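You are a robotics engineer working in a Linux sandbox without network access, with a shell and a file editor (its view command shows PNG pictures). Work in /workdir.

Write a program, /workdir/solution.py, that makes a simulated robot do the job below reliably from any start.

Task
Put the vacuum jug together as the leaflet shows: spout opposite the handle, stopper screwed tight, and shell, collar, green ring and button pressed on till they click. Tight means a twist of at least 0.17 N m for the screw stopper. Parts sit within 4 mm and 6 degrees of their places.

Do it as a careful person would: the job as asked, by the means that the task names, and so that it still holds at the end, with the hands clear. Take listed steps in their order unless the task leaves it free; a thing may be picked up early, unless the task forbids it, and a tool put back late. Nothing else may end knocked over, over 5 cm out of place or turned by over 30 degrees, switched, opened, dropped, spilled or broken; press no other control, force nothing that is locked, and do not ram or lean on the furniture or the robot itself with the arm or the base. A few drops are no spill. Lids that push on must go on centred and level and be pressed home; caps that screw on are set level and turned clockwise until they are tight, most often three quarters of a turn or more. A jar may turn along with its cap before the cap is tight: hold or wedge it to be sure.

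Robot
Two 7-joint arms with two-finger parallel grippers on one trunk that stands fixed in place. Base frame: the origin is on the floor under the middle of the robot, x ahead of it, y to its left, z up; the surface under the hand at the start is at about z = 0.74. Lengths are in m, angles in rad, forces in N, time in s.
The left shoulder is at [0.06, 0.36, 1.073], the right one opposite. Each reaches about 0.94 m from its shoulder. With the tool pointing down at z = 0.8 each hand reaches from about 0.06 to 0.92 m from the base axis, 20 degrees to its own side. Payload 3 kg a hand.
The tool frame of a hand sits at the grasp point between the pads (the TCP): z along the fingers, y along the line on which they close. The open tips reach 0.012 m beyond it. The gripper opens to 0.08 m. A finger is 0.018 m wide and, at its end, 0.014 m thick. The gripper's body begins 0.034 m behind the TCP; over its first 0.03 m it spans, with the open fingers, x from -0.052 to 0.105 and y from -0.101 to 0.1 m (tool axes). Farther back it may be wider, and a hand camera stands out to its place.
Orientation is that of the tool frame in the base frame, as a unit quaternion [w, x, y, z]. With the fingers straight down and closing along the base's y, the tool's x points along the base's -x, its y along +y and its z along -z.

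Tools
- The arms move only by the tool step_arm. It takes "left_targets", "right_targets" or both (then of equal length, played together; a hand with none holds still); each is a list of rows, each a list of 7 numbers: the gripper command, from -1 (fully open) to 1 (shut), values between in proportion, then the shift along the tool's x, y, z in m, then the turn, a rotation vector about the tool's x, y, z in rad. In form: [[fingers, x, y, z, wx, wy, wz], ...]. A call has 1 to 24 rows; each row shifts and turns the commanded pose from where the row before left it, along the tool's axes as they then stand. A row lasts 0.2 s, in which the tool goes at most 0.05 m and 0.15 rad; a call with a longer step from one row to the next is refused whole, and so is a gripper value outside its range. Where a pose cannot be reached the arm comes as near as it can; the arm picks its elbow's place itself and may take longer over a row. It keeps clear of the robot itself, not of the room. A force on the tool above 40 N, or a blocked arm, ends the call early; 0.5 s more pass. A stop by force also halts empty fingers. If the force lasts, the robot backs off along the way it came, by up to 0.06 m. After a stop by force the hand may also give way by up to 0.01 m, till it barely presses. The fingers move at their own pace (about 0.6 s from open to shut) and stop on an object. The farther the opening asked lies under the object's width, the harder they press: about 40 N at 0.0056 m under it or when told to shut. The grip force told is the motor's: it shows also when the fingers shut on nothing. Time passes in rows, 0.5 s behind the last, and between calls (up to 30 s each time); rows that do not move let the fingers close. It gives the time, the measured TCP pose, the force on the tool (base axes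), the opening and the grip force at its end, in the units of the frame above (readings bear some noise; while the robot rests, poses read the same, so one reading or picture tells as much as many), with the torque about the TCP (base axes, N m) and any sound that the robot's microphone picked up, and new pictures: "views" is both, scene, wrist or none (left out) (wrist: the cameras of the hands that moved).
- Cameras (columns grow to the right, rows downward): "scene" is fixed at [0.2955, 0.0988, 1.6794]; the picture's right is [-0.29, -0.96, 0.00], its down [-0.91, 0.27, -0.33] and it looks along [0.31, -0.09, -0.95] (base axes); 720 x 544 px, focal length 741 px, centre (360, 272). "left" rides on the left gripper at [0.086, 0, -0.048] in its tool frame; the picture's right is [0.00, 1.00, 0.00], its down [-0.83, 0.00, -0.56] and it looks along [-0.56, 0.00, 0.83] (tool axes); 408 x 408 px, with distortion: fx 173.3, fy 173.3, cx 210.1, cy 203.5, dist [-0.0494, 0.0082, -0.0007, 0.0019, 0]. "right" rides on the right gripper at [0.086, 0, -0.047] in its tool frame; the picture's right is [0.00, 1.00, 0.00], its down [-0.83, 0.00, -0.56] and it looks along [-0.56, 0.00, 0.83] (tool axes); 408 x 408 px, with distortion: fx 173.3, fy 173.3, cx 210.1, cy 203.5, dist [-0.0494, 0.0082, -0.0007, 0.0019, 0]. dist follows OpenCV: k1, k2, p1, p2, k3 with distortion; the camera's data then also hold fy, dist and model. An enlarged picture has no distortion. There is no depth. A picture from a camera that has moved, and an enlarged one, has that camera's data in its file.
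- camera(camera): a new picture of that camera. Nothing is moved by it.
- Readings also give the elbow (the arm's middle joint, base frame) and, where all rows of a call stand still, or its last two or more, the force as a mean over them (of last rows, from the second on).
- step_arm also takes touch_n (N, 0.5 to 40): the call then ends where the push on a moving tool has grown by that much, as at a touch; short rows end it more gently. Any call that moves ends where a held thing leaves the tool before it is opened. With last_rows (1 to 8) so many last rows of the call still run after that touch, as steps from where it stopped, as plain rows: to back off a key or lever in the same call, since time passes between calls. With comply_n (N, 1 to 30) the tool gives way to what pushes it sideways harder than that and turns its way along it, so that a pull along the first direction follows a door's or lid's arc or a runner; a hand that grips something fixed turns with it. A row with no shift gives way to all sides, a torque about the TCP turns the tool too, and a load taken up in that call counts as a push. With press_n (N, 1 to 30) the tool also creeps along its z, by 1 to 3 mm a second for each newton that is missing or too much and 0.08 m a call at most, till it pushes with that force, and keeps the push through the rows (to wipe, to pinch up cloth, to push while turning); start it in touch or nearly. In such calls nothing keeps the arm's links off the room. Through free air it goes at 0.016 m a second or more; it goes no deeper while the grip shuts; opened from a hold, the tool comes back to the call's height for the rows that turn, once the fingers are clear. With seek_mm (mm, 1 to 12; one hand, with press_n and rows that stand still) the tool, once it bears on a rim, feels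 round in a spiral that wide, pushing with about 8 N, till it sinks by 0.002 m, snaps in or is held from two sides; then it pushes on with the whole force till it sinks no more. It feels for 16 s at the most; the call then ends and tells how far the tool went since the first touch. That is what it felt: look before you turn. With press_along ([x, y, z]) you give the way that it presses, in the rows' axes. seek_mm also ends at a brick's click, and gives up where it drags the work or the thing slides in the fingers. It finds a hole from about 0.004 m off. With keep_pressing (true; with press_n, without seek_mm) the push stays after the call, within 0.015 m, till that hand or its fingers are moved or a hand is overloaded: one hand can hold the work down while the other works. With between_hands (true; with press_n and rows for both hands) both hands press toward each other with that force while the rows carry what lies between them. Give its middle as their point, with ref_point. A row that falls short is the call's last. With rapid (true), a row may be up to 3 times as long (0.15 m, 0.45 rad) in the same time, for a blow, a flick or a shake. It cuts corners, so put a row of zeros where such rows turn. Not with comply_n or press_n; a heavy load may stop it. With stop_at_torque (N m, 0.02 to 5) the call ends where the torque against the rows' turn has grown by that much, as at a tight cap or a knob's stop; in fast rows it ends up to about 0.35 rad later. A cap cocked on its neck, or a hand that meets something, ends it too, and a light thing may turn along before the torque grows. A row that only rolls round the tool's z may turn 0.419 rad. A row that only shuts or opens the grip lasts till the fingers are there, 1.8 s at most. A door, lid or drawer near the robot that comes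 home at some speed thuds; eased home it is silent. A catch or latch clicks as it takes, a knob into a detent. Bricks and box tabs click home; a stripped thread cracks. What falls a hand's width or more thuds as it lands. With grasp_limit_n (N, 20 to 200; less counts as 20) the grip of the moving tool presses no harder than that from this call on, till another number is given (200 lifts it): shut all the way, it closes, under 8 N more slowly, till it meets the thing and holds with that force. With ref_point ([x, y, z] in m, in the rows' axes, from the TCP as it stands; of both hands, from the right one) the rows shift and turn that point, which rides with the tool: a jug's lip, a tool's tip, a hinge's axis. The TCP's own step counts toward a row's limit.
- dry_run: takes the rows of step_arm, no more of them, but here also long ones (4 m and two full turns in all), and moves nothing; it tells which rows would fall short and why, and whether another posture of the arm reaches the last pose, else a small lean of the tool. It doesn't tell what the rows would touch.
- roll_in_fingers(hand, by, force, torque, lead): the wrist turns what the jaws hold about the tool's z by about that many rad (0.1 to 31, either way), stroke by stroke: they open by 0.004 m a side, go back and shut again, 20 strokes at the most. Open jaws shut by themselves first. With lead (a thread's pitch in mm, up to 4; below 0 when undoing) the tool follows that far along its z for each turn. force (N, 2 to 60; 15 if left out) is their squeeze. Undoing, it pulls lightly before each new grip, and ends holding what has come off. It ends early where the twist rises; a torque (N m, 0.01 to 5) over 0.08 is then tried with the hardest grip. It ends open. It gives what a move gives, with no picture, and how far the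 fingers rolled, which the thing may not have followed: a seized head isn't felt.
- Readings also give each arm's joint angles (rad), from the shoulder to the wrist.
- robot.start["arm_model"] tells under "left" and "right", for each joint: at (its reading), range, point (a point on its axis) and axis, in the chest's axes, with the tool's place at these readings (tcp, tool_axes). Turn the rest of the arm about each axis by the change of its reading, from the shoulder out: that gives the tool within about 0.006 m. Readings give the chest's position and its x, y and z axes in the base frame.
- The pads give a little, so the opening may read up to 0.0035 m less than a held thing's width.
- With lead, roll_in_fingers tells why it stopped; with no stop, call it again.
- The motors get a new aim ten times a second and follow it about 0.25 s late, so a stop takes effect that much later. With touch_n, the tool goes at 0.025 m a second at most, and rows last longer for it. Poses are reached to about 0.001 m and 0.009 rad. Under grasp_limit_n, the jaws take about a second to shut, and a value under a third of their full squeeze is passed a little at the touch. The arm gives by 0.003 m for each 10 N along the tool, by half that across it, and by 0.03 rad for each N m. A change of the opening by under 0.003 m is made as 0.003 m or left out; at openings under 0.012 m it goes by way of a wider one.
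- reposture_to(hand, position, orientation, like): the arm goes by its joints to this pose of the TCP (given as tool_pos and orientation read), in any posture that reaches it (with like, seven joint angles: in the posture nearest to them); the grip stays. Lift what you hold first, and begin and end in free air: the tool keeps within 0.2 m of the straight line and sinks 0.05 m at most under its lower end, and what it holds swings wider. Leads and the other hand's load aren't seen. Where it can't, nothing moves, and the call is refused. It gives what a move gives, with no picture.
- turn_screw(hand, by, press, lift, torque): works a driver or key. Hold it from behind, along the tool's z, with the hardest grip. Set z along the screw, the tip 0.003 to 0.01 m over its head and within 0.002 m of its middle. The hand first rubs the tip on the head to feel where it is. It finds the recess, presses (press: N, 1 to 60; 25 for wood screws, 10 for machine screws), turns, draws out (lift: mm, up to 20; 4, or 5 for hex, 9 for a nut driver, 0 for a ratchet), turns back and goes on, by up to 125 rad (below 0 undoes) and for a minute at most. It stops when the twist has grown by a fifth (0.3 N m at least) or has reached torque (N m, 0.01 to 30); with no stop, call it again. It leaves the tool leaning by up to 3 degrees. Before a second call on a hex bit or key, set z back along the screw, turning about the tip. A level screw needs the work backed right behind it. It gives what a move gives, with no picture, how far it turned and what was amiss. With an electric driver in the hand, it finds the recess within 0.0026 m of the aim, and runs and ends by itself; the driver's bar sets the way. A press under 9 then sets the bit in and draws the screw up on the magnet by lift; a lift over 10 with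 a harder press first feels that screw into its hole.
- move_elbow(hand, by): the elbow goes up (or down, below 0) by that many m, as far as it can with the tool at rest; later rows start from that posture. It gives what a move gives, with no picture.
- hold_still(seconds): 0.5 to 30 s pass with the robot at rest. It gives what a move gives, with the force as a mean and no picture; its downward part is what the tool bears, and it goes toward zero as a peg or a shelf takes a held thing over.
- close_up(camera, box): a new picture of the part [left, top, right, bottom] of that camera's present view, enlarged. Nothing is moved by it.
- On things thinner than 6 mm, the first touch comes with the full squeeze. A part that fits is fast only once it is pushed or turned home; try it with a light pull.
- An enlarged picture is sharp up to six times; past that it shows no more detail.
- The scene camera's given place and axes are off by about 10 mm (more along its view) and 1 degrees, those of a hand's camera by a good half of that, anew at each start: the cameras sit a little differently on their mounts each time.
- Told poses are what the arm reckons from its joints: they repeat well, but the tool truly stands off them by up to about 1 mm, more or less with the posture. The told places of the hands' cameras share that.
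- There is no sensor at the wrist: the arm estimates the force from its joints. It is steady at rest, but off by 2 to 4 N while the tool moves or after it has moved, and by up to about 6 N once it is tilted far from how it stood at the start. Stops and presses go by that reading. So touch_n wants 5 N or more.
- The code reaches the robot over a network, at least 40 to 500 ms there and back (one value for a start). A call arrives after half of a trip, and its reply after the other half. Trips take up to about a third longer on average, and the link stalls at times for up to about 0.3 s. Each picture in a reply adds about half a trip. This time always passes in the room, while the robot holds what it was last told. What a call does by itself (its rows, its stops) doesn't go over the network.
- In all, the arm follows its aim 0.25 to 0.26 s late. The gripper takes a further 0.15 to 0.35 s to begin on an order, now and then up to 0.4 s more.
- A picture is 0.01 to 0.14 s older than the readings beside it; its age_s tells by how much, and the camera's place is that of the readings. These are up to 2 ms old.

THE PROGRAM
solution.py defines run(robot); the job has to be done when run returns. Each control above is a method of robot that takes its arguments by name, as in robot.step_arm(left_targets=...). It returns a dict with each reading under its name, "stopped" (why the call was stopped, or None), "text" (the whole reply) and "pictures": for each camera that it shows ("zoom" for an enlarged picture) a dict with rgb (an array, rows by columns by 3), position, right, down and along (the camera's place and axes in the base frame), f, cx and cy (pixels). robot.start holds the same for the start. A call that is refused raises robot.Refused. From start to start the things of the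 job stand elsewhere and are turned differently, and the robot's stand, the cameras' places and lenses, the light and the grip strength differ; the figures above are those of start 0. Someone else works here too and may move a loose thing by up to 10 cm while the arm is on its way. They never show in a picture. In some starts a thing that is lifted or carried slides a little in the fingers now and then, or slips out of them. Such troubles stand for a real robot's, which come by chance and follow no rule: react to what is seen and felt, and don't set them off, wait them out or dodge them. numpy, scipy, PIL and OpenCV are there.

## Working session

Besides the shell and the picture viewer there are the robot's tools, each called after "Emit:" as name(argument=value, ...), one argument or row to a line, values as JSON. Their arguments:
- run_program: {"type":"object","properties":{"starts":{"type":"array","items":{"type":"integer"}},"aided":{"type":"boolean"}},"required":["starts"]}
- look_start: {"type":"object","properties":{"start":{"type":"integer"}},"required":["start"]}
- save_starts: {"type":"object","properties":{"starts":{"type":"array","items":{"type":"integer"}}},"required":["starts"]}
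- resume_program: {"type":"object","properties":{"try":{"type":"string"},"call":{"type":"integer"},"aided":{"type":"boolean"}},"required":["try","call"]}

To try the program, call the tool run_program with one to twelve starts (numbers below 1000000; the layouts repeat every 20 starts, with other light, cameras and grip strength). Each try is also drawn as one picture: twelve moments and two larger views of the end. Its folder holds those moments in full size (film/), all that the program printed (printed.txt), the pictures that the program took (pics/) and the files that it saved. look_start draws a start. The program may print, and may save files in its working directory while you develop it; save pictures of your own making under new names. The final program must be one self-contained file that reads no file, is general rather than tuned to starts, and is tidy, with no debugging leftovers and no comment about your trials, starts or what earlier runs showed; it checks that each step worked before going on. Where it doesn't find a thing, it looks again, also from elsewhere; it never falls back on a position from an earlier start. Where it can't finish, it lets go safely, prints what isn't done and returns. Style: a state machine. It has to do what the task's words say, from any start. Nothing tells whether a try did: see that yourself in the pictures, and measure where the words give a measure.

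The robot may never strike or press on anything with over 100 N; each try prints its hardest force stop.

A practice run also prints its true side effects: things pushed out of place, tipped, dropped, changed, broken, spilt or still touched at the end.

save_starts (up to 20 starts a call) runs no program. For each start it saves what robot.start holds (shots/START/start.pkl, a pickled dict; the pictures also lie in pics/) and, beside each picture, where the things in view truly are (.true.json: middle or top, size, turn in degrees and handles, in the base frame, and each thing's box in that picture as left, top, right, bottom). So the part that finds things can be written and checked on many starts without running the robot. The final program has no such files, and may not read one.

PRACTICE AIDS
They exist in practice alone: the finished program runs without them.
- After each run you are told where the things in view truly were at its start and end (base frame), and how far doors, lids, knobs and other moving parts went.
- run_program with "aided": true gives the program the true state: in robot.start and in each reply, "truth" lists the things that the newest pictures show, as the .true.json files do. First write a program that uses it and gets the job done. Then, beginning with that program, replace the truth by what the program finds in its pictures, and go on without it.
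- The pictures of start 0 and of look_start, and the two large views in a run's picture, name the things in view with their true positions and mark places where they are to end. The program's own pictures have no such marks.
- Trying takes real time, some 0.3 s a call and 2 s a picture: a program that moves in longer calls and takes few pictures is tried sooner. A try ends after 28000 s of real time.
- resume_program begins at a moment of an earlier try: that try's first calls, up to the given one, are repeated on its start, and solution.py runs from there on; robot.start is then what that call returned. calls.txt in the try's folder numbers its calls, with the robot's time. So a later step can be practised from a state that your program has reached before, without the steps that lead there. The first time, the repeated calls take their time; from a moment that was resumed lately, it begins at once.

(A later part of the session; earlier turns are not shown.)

```bash
cd /workdir && cat src/c_view.py src/d_arm.py
```

```text
# ---------------------------------------------------------------- pictures

def box_corners(xs, ys, zs):
    return np.array(list(itertools.product(xs, ys, zs)))


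class View:
    """A picture of a hand camera. Its pose follows the camera's calibration."""
    BINS = 8

    def __init__(self, picture, camera, opening):
        self.camera = camera
        self.rgb = picture["rgb"]
        axes = np.column_stack([picture["right"], picture["down"], picture["along"]])
        self.told = Pose(picture["position"], Rotation.from_matrix(axes).as_matrix())
        self.f = picture["f"]
        self.centre = np.array([picture["cx"], picture["cy"]])
        self.dist = np.array(picture.get("dist", np.zeros(5)))
        self.tone = cv2.GaussianBlur(np.sqrt(self.rgb.astype(np.float32) + 6), (0, 0), 0.8)
        self.hsv = cv2.cvtColor(self.tone ** 2 / 261, cv2.COLOR_RGB2HSV)
        self.slope = [cv2.Sobel(self.tone, -1, 1, 0) / 8, cv2.Sobel(self.tone, -1, 0, 1) / 8]
        self.faint = 0.06 + 2.0 * float(np.percentile(np.linalg.norm(self.slope[0], axis=2), 40))
        self.maps = {}
        self.clear = np.ones(self.rgb.shape[:2], np.uint8)
        self.clear[[0, 1, -2, -1], :] = self.clear[:, [0, 1, -2, -1]] = 0
        self.hide_gripper(opening)

    @property
    def pose(self):
        return self.told @ self.camera.fix

    @property
    def tool(self):
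        return self.told @ self.camera.mount.inverse()

    def project(self, points, pose=None):
        v = (pose or self.pose).local(points)
        xy = v[..., :2] / np.maximum(v[..., 2:], 1e-3)
        if self.dist.any():
            k1, k2, p1, p2, _ = self.dist
            x, y = xy[..., 0], xy[..., 1]
            r2 = np.minimum(x * x + y * y, 4.0)
            gain = 1 + r2 * (k1 + k2 * r2) + 2 * (p1 * y + p2 * x)
            xy = np.stack([x * gain + p2 * r2, y * gain + p1 * r2], -1)
        return xy * self.f + self.centre

    def on_plane(self, pixels, z):
        """Where the rays through these pixels meet the level plane at height z."""
        xy = (np.asarray(pixels, float).reshape(-1, 1, 2) - self.centre) / self.f
        xy = cv2.undistortPoints(xy, np.eye(3), self.dist)[:, 0]
        pose = self.pose
        rays = np.c_[xy, np.ones(len(xy))] @ pose.R.T
        return pose.p + rays * ((z - pose.p[2]) / np.minimum(rays[:, 2:], -1e-3))

    def pixel_size(self, point):
        return max(self.pose.local(point)[2], 0.01) / self.f

    def index(self, pixels):
        """Row and column of each pixel; what lies outside falls on the masked border."""
        rows, cols = self.clear.shape
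        return (np.clip(pixels[..., 1] + 0.5, 0, rows - 1).astype(np.int32),
                np.clip(pixels[..., 0] + 0.5, 0, cols - 1).astype(np.int32))

    def hide(self, points):
        """Leaves out of all matching what the convex body with these points covers."""
        pixels = np.clip(self.project(points), -4000, 4000).astype(np.int32)
        hull = cv2.convexHull(pixels)
        cv2.fillConvexPoly(self.clear, hull, 0)
        cv2.polylines(self.clear, [hull], True, 0, 5)

    def hide_gripper(self, opening):
        tool, half = self.tool, opening / 2
        for side in (-1, 1):
            tip = box_corners([-0.0095, 0.0095], [half, half + 0.016], [-0.008, 0.0125])
            root = box_corners([-0.011, 0.011], [half + 0.008, half + 0.028], [-0.036])
            self.hide(tool.place(tip * [1, side, 1]))
            self.hide(tool.place(np.vstack([tip[::2], root]) * [1, side, 1]))
        self.hide(tool.place(box_corners([-0.02, 0.022], [-0.1, 0.1], [-0.033, -0.06])))

    def colours(self, points):
        """Hue (degrees), saturation and value at these points, and which of them are in view."""
        at = self.index(self.project(points))
        return self.hsv[at], self.clear[at] > 0

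    def edge_map(self, slack):
        """How plainly an edge of each direction passes within slack pixels of each pixel."""
        slack = int(round(slack))
        if slack not in self.maps:
            angles = np.arange(self.BINS) * np.pi / self.BINS
            across = [np.linalg.norm(np.cos(a) * self.slope[1] - np.sin(a) * self.slope[0], axis=2) for a in angles]
            disc = cv2.getStructuringElement(cv2.MORPH_ELLIPSE, (2 * (slack // 2) + 1,) * 2)
            layers = []
            for k, strength in enumerate(across):
                excess = np.maximum(strength - across[(k + self.BINS // 2) % self.BINS] - 0.3 * self.faint, 0)
                layer = cv2.dilate(excess / (excess + 1.5 * self.faint), disc)
                layers.append(cv2.GaussianBlur(layer, (0, 0), 0.3 + 0.4 * slack))
            self.maps[slack] = (np.array(layers) * 255).astype(np.uint8)
        return self.maps[slack]

    def edges_of(self, shape, pose, pixels_apart):
        """The shape's edges in the base frame, with their pixels and directions in the picture."""
        spacing = max(pixels_apart * self.pixel_size(pose.place(shape.middle)), 0.8 * MM)
        points, tangents, numbers = shape.edges(pose.local(self.pose.p), spacing)
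        pixels = self.project(pose.place(points))
        along = unit(self.project(pose.place(points + 0.1 * MM * tangents)) - pixels)
        return pose.place(points), pixels, along, numbers

    def agreement(self, shape, pose, shifts, step, pixels_apart):
        """For each shift of the shape: how well its edges show, and how much of it is in view."""
        points, _, along, _ = self.edges_of(shape, pose, pixels_apart)
        bins = np.round(np.arctan2(along[:, 1], along[:, 0]) * self.BINS / np.pi).astype(int) % self.BINS
        rows, cols = self.index(self.project(points + shifts[:, None]))
        clear = self.clear[rows, cols]
        shown = self.edge_map(step / self.pixel_size(pose.place(shape.middle)))[bins, rows, cols]
        count = clear.sum(1)
        return (shown * clear).sum(1) / 255 / np.maximum(count, 1), count / max(len(points), 1)

    def nearest_edges(self, pixels, along, reach):
        """Distance to the likeliest edge across each model point, and how plain that edge is."""
        normals = along[:, ::-1] * [1, -1]
        offsets = np.arange(-2 * reach - 2, 2 * reach + 2.1, 0.5)
        band = 0
        for slide in (-2, 0, 2):
            at = (pixels + slide * along)[:, None] + offsets[:, None] * normals[:, None]
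            band = band + cv2.remap(self.tone, at.astype(np.float32), None, cv2.INTER_CUBIC,
                                    borderMode=cv2.BORDER_REPLICATE) / 3
        slope = np.linalg.norm(np.gradient(band, 0.5, axis=1), axis=2)
        left, mid, right = slope[:, :-2], slope[:, 1:-1], slope[:, 2:]
        plain = mid / (mid + self.faint) * ((mid >= left) & (mid > right) & (mid > 0.5 * self.faint))
        best = (plain ** 2 * np.exp(-0.5 * (offsets[1:-1] / reach) ** 2)).argmax(1)
        at = np.arange(len(best)), best
        bend = np.minimum(left[at] - 2 * mid[at] + right[at], -1e-9)
        return normals, offsets[1:-1][best] + 0.25 * np.clip((left[at] - right[at]) / bend, -2, 2), plain[at]


def grid(step, reach):
    counts = np.round(np.asarray(reach) / step).astype(int)
    return np.stack(np.meshgrid(*(np.arange(-n, n + 1) for n in counts), indexing="ij"), -1).reshape(-1, 3) * step


def agreement(views, shape, pose, shifts, step, pixels_apart):
    """Agreement over several views; a shape that is hardly in view counts for little."""
    total, weight = 0, 0.1 * len(views)
    for view in views:
        shown, share = view.agreement(shape, pose, shifts, step, pixels_apart)
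        total, weight = total + shown * share, weight + share
    return total / weight


def best_match(views, shape, poses, shifts, step, pixels_apart=6):
    scores = [agreement(views, shape, pose, shifts, step, pixels_apart) for pose in poses]
    i, j = np.unravel_index(np.argmax(scores), (len(poses), len(shifts)))
    return Pose(poses[i].p + shifts[j], poses[i].R), scores[i][j]


def home_in(views, shape, pose, reach, axes=np.eye(3)):
    """Shifts the shape, by up to reach along each of the axes, to where its edges show best."""
    finest = 2 * min(view.pixel_size(pose.place(shape.middle)) for view in views)
    step = max(max(reach) / 8, finest)
    while True:
        pose, _ = best_match(views, shape, [pose], grid(step, reach) @ axes.T, step, 14)
        if step < 1.5 * finest:
            return pose
        reach, step = np.minimum(2 * step, reach), step / 2


def fit(views, shape, start, doubt, frame=None):
    """Fits the shape's edges to the views and tells what share of them is really there.

    doubt: how far the pose may be from the start, along and about the axes of the frame.
    Every edge may lie a little wider or narrower than the model has it.
    """
    frame = frame or Pose(start.p)
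    pose, twist = start, np.zeros(6)
    for reach in (3.0, 2.0, 1.5, 1.2):
        slopes, gaps, plain, groups, slop = [], [], [], [], []
        for view in views:
            points, pixels, along, numbers = view.edges_of(shape, pose, 5)
            keep = view.clear[view.index(pixels)] > 0
            if keep.sum() < 10:
                continue
            points, pixels, along = points[keep], pixels[keep], along[keep]
            normals, gap, strength = view.nearest_edges(pixels, along, reach)
            moves = [*frame.R.T, *(np.cross(axis, points - frame.p) for axis in frame.R.T)]
            slopes.append(np.array([((view.project(points + 1e-5 * move) - pixels) * normals).sum(1) / 1e-5
                                    for move in moves]).T)
            gaps.append(gap)
            plain.append(strength)
            _, group = np.unique(numbers[keep], return_inverse=True)
            groups.append(group + len(slop))
            slop += [0.2 + 0.05 * MM / view.pixel_size(pose.place(shape.middle))] * (group.max() + 1)
        if not gaps:
            return start, 0.0
        gaps, plain = np.concatenate(gaps), np.concatenate(plain)
        design = np.hstack([np.vstack(slopes), np.eye(len(slop))[np.concatenate(groups)]])
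        ridge = 1 / np.maximum(np.r_[doubt, slop], 1e-6) ** 2
        left = gaps
        for scale in (reach, reach / 2, 0.6, 0.6):
            weight = plain ** 2 / (1 + (left / scale) ** 2) ** 2 / 0.6 ** 2
            change = np.linalg.solve(design.T @ (design * weight[:, None]) + np.diag(ridge),
                                     design.T @ (weight * gaps) - ridge * np.r_[twist, np.zeros(len(slop))])
            left = gaps - design @ change
        twist += change[:6]
        pose = frame @ Pose(twist[:3], turn(twist[3:])) @ frame.inverse() @ start
    return pose, float(np.mean((plain > 0.45) * np.exp(-(left / 0.9) ** 2)))


def doubt(level, height, tilt=0.0, spin=0.0):
    return np.array([level, level, height, tilt, tilt, spin])


def turned_to_fit(views, shape, pose, reach):
    """An upright shell or collar, turned by up to reach to where its handle or spout shows."""
    rods, step = shape.rods_alone(), max(reach / 30, 0.015)
    poses = [pose.turned(by) for by in np.arange(-reach, reach, step)]
    pose, _ = best_match(views, rods, poses, np.zeros((1, 3)), 0.03 * step, 3)
    return fit(views, rods, pose, doubt(0, 0, 0, step), pose)


def calibrate(camera, views, foot):
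    """Corrects the camera's place on the hand so that all its views show the foot in one place.

    Returns that place and the number of views that agree on it.
    """
    shape = SHAPES["foot"]
    for reach, tilt in ((0.028, 0.015), (0.006, 0.004), (0.001, 0.001)):
        found = [fit([view], shape, home_in([view], shape, foot, [reach] * 3), doubt(reach, reach, tilt))
                 for view in views]
        rays = np.array([view.pose.local(pose.place(shape.middle)) for view, (pose, _) in zip(views, found)])
        weights = np.array([quality for _, quality in found]) ** 2 / (0.1 * MM + reach / 30)

        def misses(x):
            fix, middle = Pose(x[:3], turn(x[3:6])), [x[6], x[7], TABLE_Z + shape.middle[2]]
            miss = np.array([(view.told @ fix).local(middle) for view in views]) - rays
            return miss - 0.9 * (miss * unit(rays)).sum(1, keepdims=True) * unit(rays)

        x = least_squares(lambda x: np.r_[x[:6] / 0.012, (misses(x) * weights[:, None]).ravel()],
                          np.r_[camera.fix.p, turn_of(camera.fix.R), foot.p[:2]], x_scale=MM, loss="soft_l1").x
        camera.fix, foot = Pose(x[:3], turn(x[3:6])), upright([x[6], x[7], TABLE_Z])
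    return foot, sum(quality > 0.45 and np.linalg.norm(miss) < MM for (_, quality), miss in zip(found, misses(x)))

# ---------------------------------------------------------------- the arms

class Camera:
    """A hand camera: where it is told to sit on the tool, and the correction to that."""

    def __init__(self, picture, tool):
        self.fix = Pose()
        self.mount = Pose()
        self.calibrated = False
        self.lens = View(picture, self, 0.0)
        self.mount = tool.inverse() @ self.lens.told

    def frame(self, tool, points):
        """The square of the picture that shows these points, as far as it can."""
        pixels = self.lens.project(points, tool @ self.mount @ self.fix)
        size = min(self.lens.clear.shape)
        low, high = np.clip(pixels.min(0), 0, size), np.clip(pixels.max(0), 0, size)
        side = int(np.clip((high - low).max(), size / 6, size))
        left, top = np.clip((low + high - side) / 2, 0, size - side).astype(int).tolist()
        return [left, top, left + side, top + side]


class Arm:
    """An arm with its gripper and camera.

    part is the name of what it holds, and hold that part's pose in the tool's frame.
    """
    WIDEST = 0.08
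    UPPER_ARM, FOREARM, WRIST_OFFSET, HAND = 0.3266, 0.3928, 0.088, 0.207
    ROLL_RANGE = (-3.648, 2.077)
    GIVE = 0.4 * MM
    MOST_ROWS = 24

    def __init__(self, robot, side):
        self.robot, self.side = robot, side
        self.sign = 1 if side == "left" else -1
        self.shoulder = np.array([0.06, 0.36 * self.sign, 1.073])
        self.fingers = -1.0
        self.part, self.hold = None, Pose()
        self.bias = np.zeros(3)
        self.heard = Counter()
        self.read(robot.start)
        self.camera = Camera(robot.start["pictures"][side], self.pose)

    def read(self, reply):
        w, x, y, z = reply[f"{self.side}_orientation"]
        self.pose = Pose(reply[f"{self.side}_tool_pos"] + self.bias, Rotation.from_quat([x, y, z, w]).as_matrix())
        self.push = reply[f"{self.side}_force"][2]
        self.twist = reply[f"{self.side}_moment"][2]
        self.opening = reply[f"{self.side}_grip_width"]
        self.gripping = self.opening > 3 * MM and reply[f"{self.side}_grip_force"] > 1
        self.roll = reply[f"{self.side}_joint angles"][6]
        self.stopped = reply["stopped"]
        self.heard.update(str(reply.get("heard")).split(", "))
        self.time = reply["t"]

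    @property
    def part_pose(self):
        return self.pose @ self.hold

    @property
    def load(self):
        return self.hold.place(SHAPES[self.part].cloud) if self.part else None

    @property
    def spread(self):
        """The opening that the fingers have or are on their way to."""
        return max(self.opening, (1 - self.fingers) * self.WIDEST / 2)

    @property
    def press_way(self):
        """The way (tool axes) to press straight down; the arm gives outward under the load."""
        return (0.2 * heading(bearing(self.shoulder - self.pose.p)) - UP) @ self.pose.R

    def posture(self, tool):
        """Where elbow and wrist are for a tool pose, and the angle of the last joint."""
        root, elbow = tool.p - self.HAND * tool.axis, self.shoulder + self.UPPER_ARM * UP
        for _ in range(3):
            back = unit(elbow - root - (elbow - root) @ tool.axis * tool.axis)
            wrist = root + self.WRIST_OFFSET * back
            span = np.linalg.norm(wrist - self.shoulder)
            out = (wrist - self.shoulder) / span
            cosine = np.clip((self.UPPER_ARM ** 2 + span ** 2 - self.FOREARM ** 2) / (2 * span * self.UPPER_ARM), -1, 1)
            elbow = self.shoulder + self.UPPER_ARM * (cosine * out + np.sqrt(1 - cosine ** 2) * unit(UP - out[2] * out))
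        middle = np.mean(self.ROLL_RANGE)
        return elbow, wrist, middle + wrap(self.sign * bearing(back @ tool.R) - middle)

    def reaches(self, tool, strictly=True):
        _, wrist, roll = self.posture(tool)
        spare_roll, near, far = (0.15, 0.24, 0.708) if strictly else (0.0, 0.21, 0.714)
        return (near < np.linalg.norm(wrist - self.shoulder) < far
                and self.ROLL_RANGE[0] + spare_roll < roll < self.ROLL_RANGE[1] - spare_roll)

    def roll_left(self, way):
        """How far the last joint can still turn the tool clockwise (1) or anticlockwise (-1)."""
        _, _, roll = self.posture(self.pose)
        return (roll - self.ROLL_RANGE[0] if way * self.sign > 0 else self.ROLL_RANGE[1] - roll) - 0.25

    def sweep(self, start, goal):
        """Poses from start to goal, turning the way round that the last joint allows."""
        swing = bearing(goal.p - self.shoulder) - bearing(start.p - self.shoulder)
        likely = self.sign * (self.posture(goal)[2] - self.posture(start)[2]) + swing
        spin = likely + wrap(bearing(goal.R[:, 1]) - bearing(start.R[:, 1]) - likely)
        lean = turn_of((turn_z(spin) @ start.R).T @ goal.R)
        count = int(max(np.linalg.norm(goal.p - start.p) / 0.04, np.hypot(spin, np.linalg.norm(lean)) / 0.13)) + 1
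        return [Pose(start.p + share * (goal.p - start.p), turn_z(share * spin) @ start.R @ turn(share * lean))
                for share in np.arange(1, count + 1) / count]

    def row(self, shift=(0, 0, 0), spin=(0, 0, 0)):
        return [self.fingers, *map(float, shift), *map(float, spin)]

    def rows(self, way, step):
        rows, last = [], self.pose
        for pose in way:
            shift, spin = pose.p - last.p, turn_of(last.R.T @ pose.R)
            count = int(max(np.linalg.norm(shift) / step, np.linalg.norm(spin) / 0.14)) + 1
            rows += [self.row(shift @ last.R @ turn(spin * i / count) / count, spin / count) for i in range(count)]
            last = pose
        return rows

    def play(self, rows, **options):
        self.read(self.robot.step_arm(**{f"{self.side}_targets": rows}, **options))
        if self.part and not self.gripping:
            part, self.part = self.part, None
            raise Trouble(f"the {part} has left the fingers")

    def move(self, *way, step=0.045):
        """Goes through these poses in free air."""
        rows = self.rows(way, step) + [self.row()]
        for first in range(0, len(rows), self.MOST_ROWS):
            batch, expected = rows[first:first + self.MOST_ROWS], self.pose
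            for row in batch:
                expected = expected @ Pose(row[1:4], turn(row[4:]))
            self.play(batch)
            if self.stopped or np.linalg.norm(self.pose.p - expected.p) > 0.015:
                raise Trouble(f"the {self.side} arm did not get where it was sent")

    def settle(self, goal):
        """Corrects what a contact or the joints' friction has left of an error in the pose."""
        for _ in range(3):
            if np.linalg.norm(self.pose.p - goal.p) > 0.6 * MM:
                self.move(goal)

    def descend(self, depth, step):
        """Feels its way straight down. Tells how far short of the depth a touch has stopped it."""
        goal = self.pose.p[2] - depth
        while self.pose.p[2] > goal + MM:
            before = self.pose.p[2]
            self.play(self.rows([self.pose.at_height(goal)], step)[:self.MOST_ROWS], touch_n=6)
            if before - self.pose.p[2] < 1.5 * MM:
                break
            step = min(step, 1.5 * MM) if self.stopped else step
        return self.pose.p[2] - goal

    def set_fingers(self, opening):
        self.fingers = float(np.clip(1 - 2 * opening / self.WIDEST, -1, 1))

    def grip(self, opening, **options):
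        self.set_fingers(opening)
        self.play([self.row()], **options)

    def view(self, picture):
        """A picture of this arm's camera. It also tells the tool's pose more finely than the readings."""
        view = View(picture, self.camera, self.opening)
        if self.camera.calibrated:
            self.bias = self.bias + view.tool.p - self.pose.p
            self.pose = view.tool
        return view

    def look_around(self):
        return self.view(self.robot.camera(camera=self.side)["pictures"][self.side])

    def look_at(self, shape, pose, margin):
        """An enlarged picture of a shape and the margin round it."""
        points = pose.place(shape.extent)[:, None] + margin * np.vstack([np.eye(3), -np.eye(3)])
        box = self.camera.frame(self.pose, points.reshape(-1, 3))
        return self.view(self.robot.close_up(camera=self.side, box=box)["pictures"]["zoom"])

    def hide_part(self, view):
        if self.part:
            view.hide(self.part_pose.place(SHAPES[self.part].hull))
        return view
```

```bash
cd /workdir && cat src/e_room.py src/f_find.py
```

```text
# ---------------------------------------------------------------- keeping clear

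HAND_BOXES = [([-0.053, -0.102, -0.16], [0.053, 0.102, -0.034]), ([0.0, -0.035, -0.12], [0.106, 0.035, -0.033])]
WRIST_RADIUS = 0.065
PLATE_OFFSET = 0.08
CAMERA_OFFSET = 0.086
AMPLE = 0.03


def distance_to_segment(points, a, b):
    share = np.clip((points - a) @ (b - a) / ((b - a) @ (b - a)), 0, 1)
    return np.linalg.norm(points - a - share[:, None] * (b - a), axis=1).min()


def clearance(arm, tool, opening, obstacles, load=None):
    """The least gap between the arm at this pose and the obstacles (points) or the table.

    load: the points of a held part, in the tool's frame.
    """
    boxes = HAND_BOXES + [([-0.01, -opening / 2 - 0.017, -0.012], [0.01, opening / 2 + 0.017, 0.012]),
                          ([-0.011, -opening / 2 - 0.028, -0.034], [0.011, opening / 2 + 0.028, -0.012])]
    if load is not None:
        boxes.append((load.min(0), load.max(0)))
    low, high = np.array(boxes).transpose(1, 0, 2)
    middles, halves = (low + high) / 2, (high - low) / 2
    gap = (tool.place(middles[:2])[:, 2] - halves[:2] @ np.abs(tool.R[2])).min() - TABLE_Z
    local = tool.local(obstacles)
    local = local[np.all((local > low.min(0) - AMPLE) & (local < high.max(0) + AMPLE), axis=1)]
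    if len(local):
        gap = min(gap, np.linalg.norm(np.maximum(np.abs(local[:, None] - middles) - halves, 0), axis=2).min())
    elbow, wrist, _ = arm.posture(tool)
    root = tool.p - arm.HAND * tool.axis
    plate = wrist + arm.sign * PLATE_OFFSET * unit(np.cross(wrist - arm.shoulder, UP))
    tall = obstacles[obstacles[:, 2] > min(root[2], wrist[2]) - WRIST_RADIUS - AMPLE]
    if len(tall):
        links = [(root, wrist), (wrist, elbow), (plate, (plate + elbow) / 2)]
        gap = min(gap, *(distance_to_segment(tall, a, b) - WRIST_RADIUS for a, b in links))
    return min(float(gap), AMPLE)


def descent_clearance(arm, tool, opening, obstacles, load=None):
    """The least gap on the way down to this pose; below zero if it is out of reach."""
    if not (arm.reaches(tool) and arm.reaches(tool.raised(0.1))):
        return -1.0
    gap = AMPLE
    for lift in (0.0, 0.03, 0.07, 0.12, 0.18):
        if gap > 0:
            gap = min(gap, clearance(arm, tool.raised(lift), opening, obstacles, load))
    return gap


def roomiest(arm, tools, opening, obstacles, load, enough):
    """The handiest of these tool poses that has enough room, else the one with the most; and its gap.

    Poses come first from which the camera can be brought over the same spot.
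    """
    def awkwardness(tool):
        overhead = Pose(tool.p - CAMERA_OFFSET * tool.R[:, 0] + 0.05 * UP, tool.R)
        return abs(arm.posture(tool)[2] + 0.3) + 10 * (not arm.reaches(overhead))

    best, best_gap = None, 0.0
    for tool in sorted(tools, key=awkwardness):
        gap = descent_clearance(arm, tool, opening, obstacles, load)
        if gap > best_gap:
            best, best_gap = tool, gap
        if gap >= enough:
            break
    return best, best_gap


def vantage(arm, point, yaw, obstacles, back, height):
    """A free tool pose that has the camera so far behind a point and at least so high over it, or None."""
    R = tool_down(point, yaw).R
    for lift in np.arange(height, max(height + 0.1, 0.42), 0.02):
        tool = Pose(point - back * heading(yaw) + lift * UP - R @ arm.camera.mount.p, R)
        if descent_clearance(arm, tool, arm.spread, obstacles, arm.load) > 0.015:
            return tool
    return None


def route(arm, goal, obstacles):
    """The lowest way to the goal (up, across and down) that keeps well clear of everything."""
    best, best_gap, load = None, 0.0, arm.load
    for height in np.arange(min(arm.pose.p[2], goal.p[2]), 1.3, 0.03):
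        first, last = (pose.raised(max(height - pose.p[2], 0)) for pose in (arm.pose, goal))
        across = arm.sweep(first, last)
        if not all(arm.reaches(pose, strictly=False) for pose in across):
            continue
        gap = min(clearance(arm, pose, arm.spread, obstacles, load) for pose in [first, *across])
        if load is not None:
            gap = min(gap, *(pose.place(load)[:, 2].min() - TABLE_Z for pose in [first, *across]))
        if gap > best_gap + 0.002:
            best, best_gap = [first, *across, goal], gap
        if best_gap >= 0.018:
            break
    if best is None:
        raise Trouble(f"there is no free way for the {arm.side} arm")
    return best

# ---------------------------------------------------------------- finding things

WORKPLACE = np.array([[0.2, -0.54], [0.86, 0.42]])
HUES = {"cushion": (21, 9), "seal": (211, 16), "ring": (128, 32), "button": (3, 9)}
SEARCH_ORDER = ["seal", "ring", "button", "cushion", "shell", "liner", "collar", "stopper", "basket"]
SHELL_AXIS_Z = TABLE_Z + SHAPES["shell"].radius
HANDLE_DROOP = 0.49


def lying_shell(middle, yaw, hand):
    """The shell on its side, its neck toward yaw and its handle on the table to the left (1) or right (-1)."""
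    axis = heading(yaw)
    handle = hand * np.cos(HANDLE_DROOP) * np.cross(UP, axis) - np.sin(HANDLE_DROOP) * UP
    base = np.r_[middle[:2], SHELL_AXIS_Z] - SHAPES["shell"].middle[2] * axis
    return Pose(base, np.column_stack([-handle, np.cross(handle, axis), axis]))


def cells(area, size):
    """The middles of the squares that cover an area of the table, in rows and columns."""
    x, y = np.meshgrid(*(np.arange(low + size / 2, high + size / 2 - 1e-6, size) for low, high in area.T), indexing="ij")
    return np.stack([x, y, np.full_like(x, TABLE_Z)], -1)


def best_views(views, point, count):
    """The nearest views that show this point."""
    shown = [view for view in views if view.clear[view.index(view.project(point))]]
    return sorted(shown, key=lambda view: np.linalg.norm(view.pose.p - point))[:count]


def scan(views, shape, poses_at, area, size, step):
    """The shape's best match in each square of the area, the likeliest first."""
    found = []
    for middle in cells(area, size).reshape(-1, 3):
        near = best_views(views, middle, 4)
        if near:
            found.append(best_match(near, shape, poses_at(middle), grid(step, [size / 2, size / 2, 0]), step))
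    return [pose for pose, _ in sorted(found, key=lambda match: -match[1])]


def colour_share(views, name, pose):
    """How much of the part's top has the part's colour; for a grey part, how much has no colour."""
    shape = SHAPES[name]
    top = circle(shape.radius - 4 * MM, shape.height - MM, 5 * MM)[0]
    shares = []
    for view in views:
        hsv, seen = view.colours(pose.place(top))
        hue, slack = HUES.get(name, (0, 0))
        right = (np.abs((hsv[:, 0] - hue + 180) % 360 - 180) < slack) & (hsv[:, 1] > 0.2) if slack else hsv[:, 1] < 0.45
        shares += right[seen].tolist()
    return np.mean(shares) if shares else 0.0


def find_leaflet(views):
    area = np.array([[0.5, -0.4], [1.1, 0.4]])
    found = scan(views, LEAFLET, lambda p: [upright(p, yaw) for yaw in np.arange(-0.6, 0.61, 0.06)], area, 0.2, 0.01)
    poses = [pose.turned(by) for pose in found[:3] for by in (-0.03, 0, 0.03)]
    return best_match(views, LEAFLET, poses, grid(0.005, [0.015, 0.015, 0]), 0.006)[0]


def find_part(views, name, taken, area=WORKPLACE, step=4 * MM, base=0.0):
    """The likeliest pose of a part in the area, or None.

    taken: points that other things take up. base: how high over the table the part stands.
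    """
    whole, body = SHAPES[name], SHAPES[name].round_part()
    found = scan(views, body, lambda p: [upright(p + base * UP)], area, 15 * step, step)
    if name == "shell" and not base:
        lying = scan(views, body, lambda p: [lying_shell(p, yaw, 1) for yaw in angles(24)], area, 0.17, 0.012)
        found = found[:6] + lying[:10]
    rated = []
    for pose in found:
        middle, lies = pose.place(body.middle), pose.tilt > 1
        near = best_views(views, middle, 5)
        if len(rated) == 16:
            break
        if not near or np.hypot(*(taken - middle).T[:2]).min() < 0.8 * body.radius or colour_share(near, name, pose) < 0.3:
            continue
        shape = whole if lies else body
        if lies:
            yaws = bearing(pose.axis) + np.arange(-0.15, 0.16, 0.05)
            poses = [lying_shell(middle, yaw, hand) for yaw in yaws for hand in (1, -1)]
            pose, _ = best_match(near, shape, poses, grid(0.003, [0.012, 0.012, 0]), 0.003)
        pose, quality = fit(near, shape, pose, doubt(step, 0, 0, 0.03 * lies), Pose(middle))
        shown = agreement(near, body, pose, np.zeros((1, 3)), 0.7 * step, 3)[0]
        rated.append(((quality + shown) / 2 * min(1, len(near) / 2), pose))
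    score, pose = max(rated, key=lambda match: match[0], default=(0, None))
    if score < 0.3:
        return None
    if whole.rods and pose.tilt < 1:
        pose, _ = turned_to_fit(best_views(views, pose.place(body.middle), 5), whole, pose, np.pi)
    return pose


class TableMap:
    """Where the table is bare, and where things stand on it that are no part of the job."""
    AREA = np.array([[0.1, -0.85], [1.1, 0.6]])
    CELL = 0.005
    SLICE, TALLEST = 0.085, 0.175

    def __init__(self, views, parts, known):
        """The views must hide the known things, whose points are given."""
        self.cells = cells(self.AREA, self.CELL)
        among = np.vstack([line(a.p, b.p, 0.01) for a, b in itertools.combinations(parts, 2)])
        among[:, 2] = TABLE_Z
        plain = [self.like_table(view, among) for view in views]
        beside_known = cKDTree(known[:, :2]).query(self.cells[..., :2], distance_upper_bound=0.015)[0] < 1
        bare, seen = self.votes(views, plain, 0.0)
        table = max(self.patches((bare > seen / 3) | beside_known, 13), key=np.sum)
        rows, cols = (np.flatnonzero(table.sum(axis) > 40) for axis in (1, 0))
        self.outline = self.cells[rows[[0, -1]], cols[[0, -1]], :2]
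        whole = cv2.morphologyEx(table.astype(np.uint8), cv2.MORPH_CLOSE, np.ones((5, 5), np.uint8))
        self.room = np.minimum(cv2.distanceTransform(whole, cv2.DIST_L2, 3) * self.CELL, self.margin(self.cells))
        bare, seen = self.votes(views, plain, self.SLICE)
        self.foreign = np.zeros((0, 3))
        for patch in self.patches((bare == 0) & (seen >= 2) & ~beside_known & (self.margin(self.cells) > 0.12), 4):
            if patch.sum() > 300:
                hull = cv2.convexHull(np.argwhere(patch)[:, ::-1].astype(np.int32))
                grown = cv2.dilate(cv2.fillConvexPoly(patch.astype(np.uint8), hull, 1), np.ones((5, 5), np.uint8))
                points = self.cells[::3, ::3][grown[::3, ::3] > 0]
                self.foreign = np.vstack([self.foreign, *(points + z * UP for z in np.linspace(0.03, self.TALLEST, 6))])

    @staticmethod
    def patches(mask, least_width):
        wide = cv2.morphologyEx(mask.astype(np.uint8), cv2.MORPH_OPEN, np.ones((least_width,) * 2, np.uint8))
        count, labels = cv2.connectedComponents(wide)
        return [labels == label for label in range(1, count)]

    @staticmethod
    def like_table(view, among):
        at = view.index(view.project(among))
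        samples = view.tone[at][view.clear[at] > 0]
        if len(samples) < 50:
            return None
        ratio = np.log(view.tone / np.median(samples, axis=0))
        light = ratio.mean(2)
        tint = np.abs(ratio - light[..., None]).max(2)
        rough = np.linalg.norm(np.concatenate(view.slope, 2), axis=2)
        return (tint < 0.035) & (np.abs(light + 0.05) < 0.3) & (cv2.blur(rough, (3, 3)) < 2.5 * view.faint)

    def votes(self, views, plain, height):
        """For each cell: how many views show the table behind it, and how many show it at all."""
        bare = seen = 0
        for view, mask in zip(views, plain):
            if mask is not None:
                at = view.index(view.project(self.cells + height * UP))
                bare, seen = bare + (mask[at] & view.clear[at]), seen + view.clear[at]
        return bare, seen

    def margin(self, points):
        """How far inside the table's edge the points lie."""
        return np.minimum(points[..., :2] - self.outline[0], self.outline[1] - points[..., :2]).min(-1)
```

```bash
cd /workdir && cat src/g_plan.py
```

```text
# ---------------------------------------------------------------- planning

# The leaflet's steps in their order.
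#   onto:    the part of the jug that this one is aimed at
#   seat:    the height of its base in the finished jug
#   rest:    how far above the seat the hand stops before it presses, screws or lets go
#   entry:   how far above the seat it first meets the jug
#   grasp:   the height of the tool's centre over its base while it is held
#   side:    how far beside its axis that is; the seal is taken by its wall, so that it stays round
#   width:   its width there
#   squeeze: the grip's force (N)
#   pusher:  for a part that clicks, the opening at which the fingertips bear on it from above
Step = namedtuple("Step", "onto seat rest entry grasp side width squeeze pusher")
STEPS = {
    "cushion": Step("foot", 0.005, 0.0, 0.006, 0.019, 0.0, 0.0432, 20, None),
    "liner": Step("foot", 0.021, 0.0, 0.013, 0.157, 0.0, 0.044, 40, None),
    "shell": Step("liner", 0.016, 0.001, 0.018, 0.1675, 0.0, 0.052, 200, 0.056),
    "seal": Step("liner", 0.179, 0.0, 0.006, 0.0185, 0.018, 0.0132, 20, None),
    "collar": Step("seal", 0.170, 0.001, 0.023, 0.036, 0.0, 0.06, 200, 0.04),
    "basket": Step("collar", 0.143, 0.0035, 0.075, 0.086, 0.0, 0.008, 20, None),
    "stopper": Step("collar", 0.198, 0.006, 0.028, 0.034, 0.0, 0.0512, 200, None),
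    "ring": Step("stopper", 0.234, 0.001, 0.008, 0.0145, 0.0, 0.047, 200, 0.03),
    "button": Step("stopper", 0.233, 0.001, 0.009, 0.0245, 0.0, 0.028, 200, 0.0),
}
LEANS = (0.0, -0.25, -0.4, -0.5)
TIGHT, SAFE, ROOMY = 0.002, 0.007, 0.016

# One arm takes a part, holds it so (its pose in the tool's frame) and sets it at the target.
Move = namedtuple("Move", "name arm hold target fits gap")


def approach_opening(name, pose):
    return STEPS[name].width + (0.018 if pose.tilt > 1 else 0.009 if STEPS[name].side else 0.012)


def grasps(name, pose, lean):
    """The tool poses at which a part can be gripped. A lying shell is taken by its neck, from the side."""
    if pose.tilt > 1:
        tools = [tool_down(pose.place([0, 0, 0.1545 + 0.009 * np.cos(slant) + 0.012 * np.sin(slant)]),
                           bearing(pose.axis) + (side < 0) * np.pi, side * slant)
                 for slant in (0.8, 0.55, 1.05) for side in (1, -1)]
        return [pose.turned(roll) @ pose.inverse() @ tool for roll in {lean, -lean} for tool in tools]
    if name == "collar":
        yaws = pose.yaw + np.add.outer([0, -0.35, 0.35, -0.7, 0.7], [np.pi, 0]).ravel()
    elif name == "shell":
        yaws = pose.yaw + np.outer([1.57, 2.0, 1.1, 2.5, 3.0], [1, -1]).ravel()
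    else:
        yaws = angles(36)
    point = pose.place(STEPS[name].grasp * UP) + 0.009 * np.sin(abs(lean)) * UP
    sides = {STEPS[name].side, -STEPS[name].side}
    return [tool_down(point, yaw, lean) @ Pose([0, side, 0]) for yaw in yaws for side in sides]


def any_way_round(point):
    return [upright(point, yaw) for yaw in angles(18)]


class World:
    """What stands where, and which move comes next. A part that is held or lost has no pose."""

    def __init__(self, arms):
        self.arms = arms
        self.parts = {}
        self.fitted = ["foot"]
        self.fixtures = np.zeros((0, 3))
        self.table = None
        self.margin = SAFE

    @property
    def to_do(self):
        return [name for name in STEPS if name not in self.fitted]

    def obstacles(self, *without):
        return np.vstack([self.fixtures, *(pose.place(SHAPES[name].cloud)
                                           for name, pose in self.parts.items() if name not in without)])

    def place_jug(self, point, yaw=None):
        """Notes where the jug's axis is, and perhaps where its spout points."""
        yaw = self.parts.get("shell", Pose()).yaw if yaw is None else yaw
        for name in self.fitted:
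            self.parts[name] = upright([point[0], point[1], TABLE_Z + (STEPS[name].seat if name in STEPS else 0)], yaw)

    def spout_yaw(self):
        """Where the spout is to point. The handle is kept away from what is still to be picked up."""
        if "shell" in self.fitted:
            return self.parts["shell"].yaw
        around = cKDTree(self.obstacles("foot", "cushion", "liner", "shell")[:, :2])
        return max(angles(24), key=lambda yaw: around.query((self.parts["foot"].p - 0.1 * heading(yaw))[:2])[0])

    def seats(self, name):
        point = self.parts["foot"].p + STEPS[name].seat * UP
        return [upright(point, self.spout_yaw())] if SHAPES[name].rods else any_way_round(point)

    def spots(self, name):
        """Free places on the table for a part, the best first."""
        shape, jug = SHAPES[name], self.parts["foot"].p
        origin = self.parts[name].place(shape.middle) if name in self.parts else jug
        spots = self.table.cells[::4, ::4][self.table.room[::4, ::4] > shape.radius + 0.05]
        free = cKDTree(self.obstacles(name)[:, :2]).query(spots[:, :2])[0] - shape.radius
        from_jug, carried = (np.hypot(*(spots - point).T[:2]) for point in (jug, origin))
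        merit = np.minimum(free, 0.1) + np.minimum(from_jug - shape.radius, 0.17) - 0.1 * (from_jug + carried)
        spots = spots[np.argsort(-merit)[:np.sum(free > 0.03)]]
        for _ in range(12):
            if len(spots):
                yield spots[0]
                spots = spots[np.hypot(*(spots - spots[0]).T[:2]) > 0.07]

    def placing(self, arm, name, hold, targets, fits, enough):
        """The move that sets a held part at the best of the targets."""
        obstacles = self.obstacles(name, *self.fitted * fits)
        tools = [target @ hold.inverse() for target in targets]
        tool, gap = roomiest(arm, tools, STEPS[name].width + 0.008, obstacles, hold.place(SHAPES[name].cloud), enough)
        return Move(name, arm, hold, tool and tool @ hold, fits, gap)

    def picks(self, name, lean, enough):
        """The ways (arm, hold, gap) to pick a part up, those of the nearer arm first."""
        pose = self.parts[name]
        obstacles = self.obstacles(name, *self.fitted * (apart(pose.p, self.parts["foot"].p) < 0.02))
        tools = grasps(name, pose, lean)
        for arm in sorted(self.arms, key=lambda arm: apart(arm.shoulder, pose.p)):
            for choice in [[tool] for tool in tools] if SHAPES[name].rods else [tools]:
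                tool, gap = roomiest(arm, choice, approach_opening(name, pose), obstacles, None, enough)
                if gap >= self.margin:
                    yield arm, tool.inverse() @ pose, gap

    def transfer(self, name, picks, targets, fits, enough):
        """The roomiest move from one of the picks to one of the targets, or None."""
        best = None
        for arm, hold, gap in picks:
            if best is None or gap > best.gap:
                move = self.placing(arm, name, hold, targets, fits, min(gap, enough))
                if move.gap >= self.margin and (best is None or move.gap > best.gap):
                    best = move._replace(gap=min(gap, move.gap))
            if best and best.gap >= enough:
                break
        return best

    def lifts(self, name):
        """The ways to pick a part up only to set it down again; the hand leans if it must."""
        return next(filter(None, (list(self.picks(name, lean, ROOMY)) for lean in LEANS)), [])

    def relocations(self, name):
        lifts = self.lifts(name)
        for spot in self.spots(name) if lifts else ():
            move = self.transfer(name, lifts, any_way_round(spot), False, ROOMY)
            if move:
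                yield move

    def advance(self, name, enough):
        """The move that fits a part, or that stands it up so that it can be fitted; else None."""
        if self.parts[name].tilt < 1:
            return self.transfer(name, self.picks(name, 0.0, enough), self.seats(name), True, enough)
        moves = itertools.islice(self.relocations(name), 4)
        return next((move for move in moves if self.after(name, move.target).advance(name, self.margin)), None)

    def after(self, name, pose, fitted=False):
        world = copy.copy(self)
        world.parts, world.fitted = {**self.parts, name: pose}, self.fitted + [name] * fitted
        return world

    def hindrances(self):
        """The steps to come that lack room: 1 if the part can at least be moved now, else 2."""
        world, found = self, {}
        for name in self.to_do:
            if not world.advance(name, self.margin):
                found[name] = 1 if self.lifts(name) else 2
            world = world.after(name, world.seats(name)[0], True)
        return found

    def remedy(self, movable):
        """A move that makes room for the steps to come, or None."""
        hindrances = self.hindrances()
        for hindered in hindrances:
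            def distance(name):
                return min(apart(self.parts[name].place(SHAPES[name].middle), self.parts[other].p)
                           + 0.05 * (other == "foot") for other in (hindered, "foot"))

            for name in sorted(movable, key=lambda name: (name != hindered, distance(name)))[:4]:
                for move in itertools.islice(self.relocations(name), 3):
                    if sum(self.after(name, move.target).hindrances().values()) < sum(hindrances.values()):
                        return move
        return None

    def next_move(self):
        for self.margin in (SAFE, TIGHT):
            move = self.advance(self.to_do[0], ROOMY)
            move = self.remedy(self.to_do[1:] if move else self.to_do) or move
            if move:
                return move
        raise Trouble(f"there is no room to get at the {self.to_do[0]}")
```

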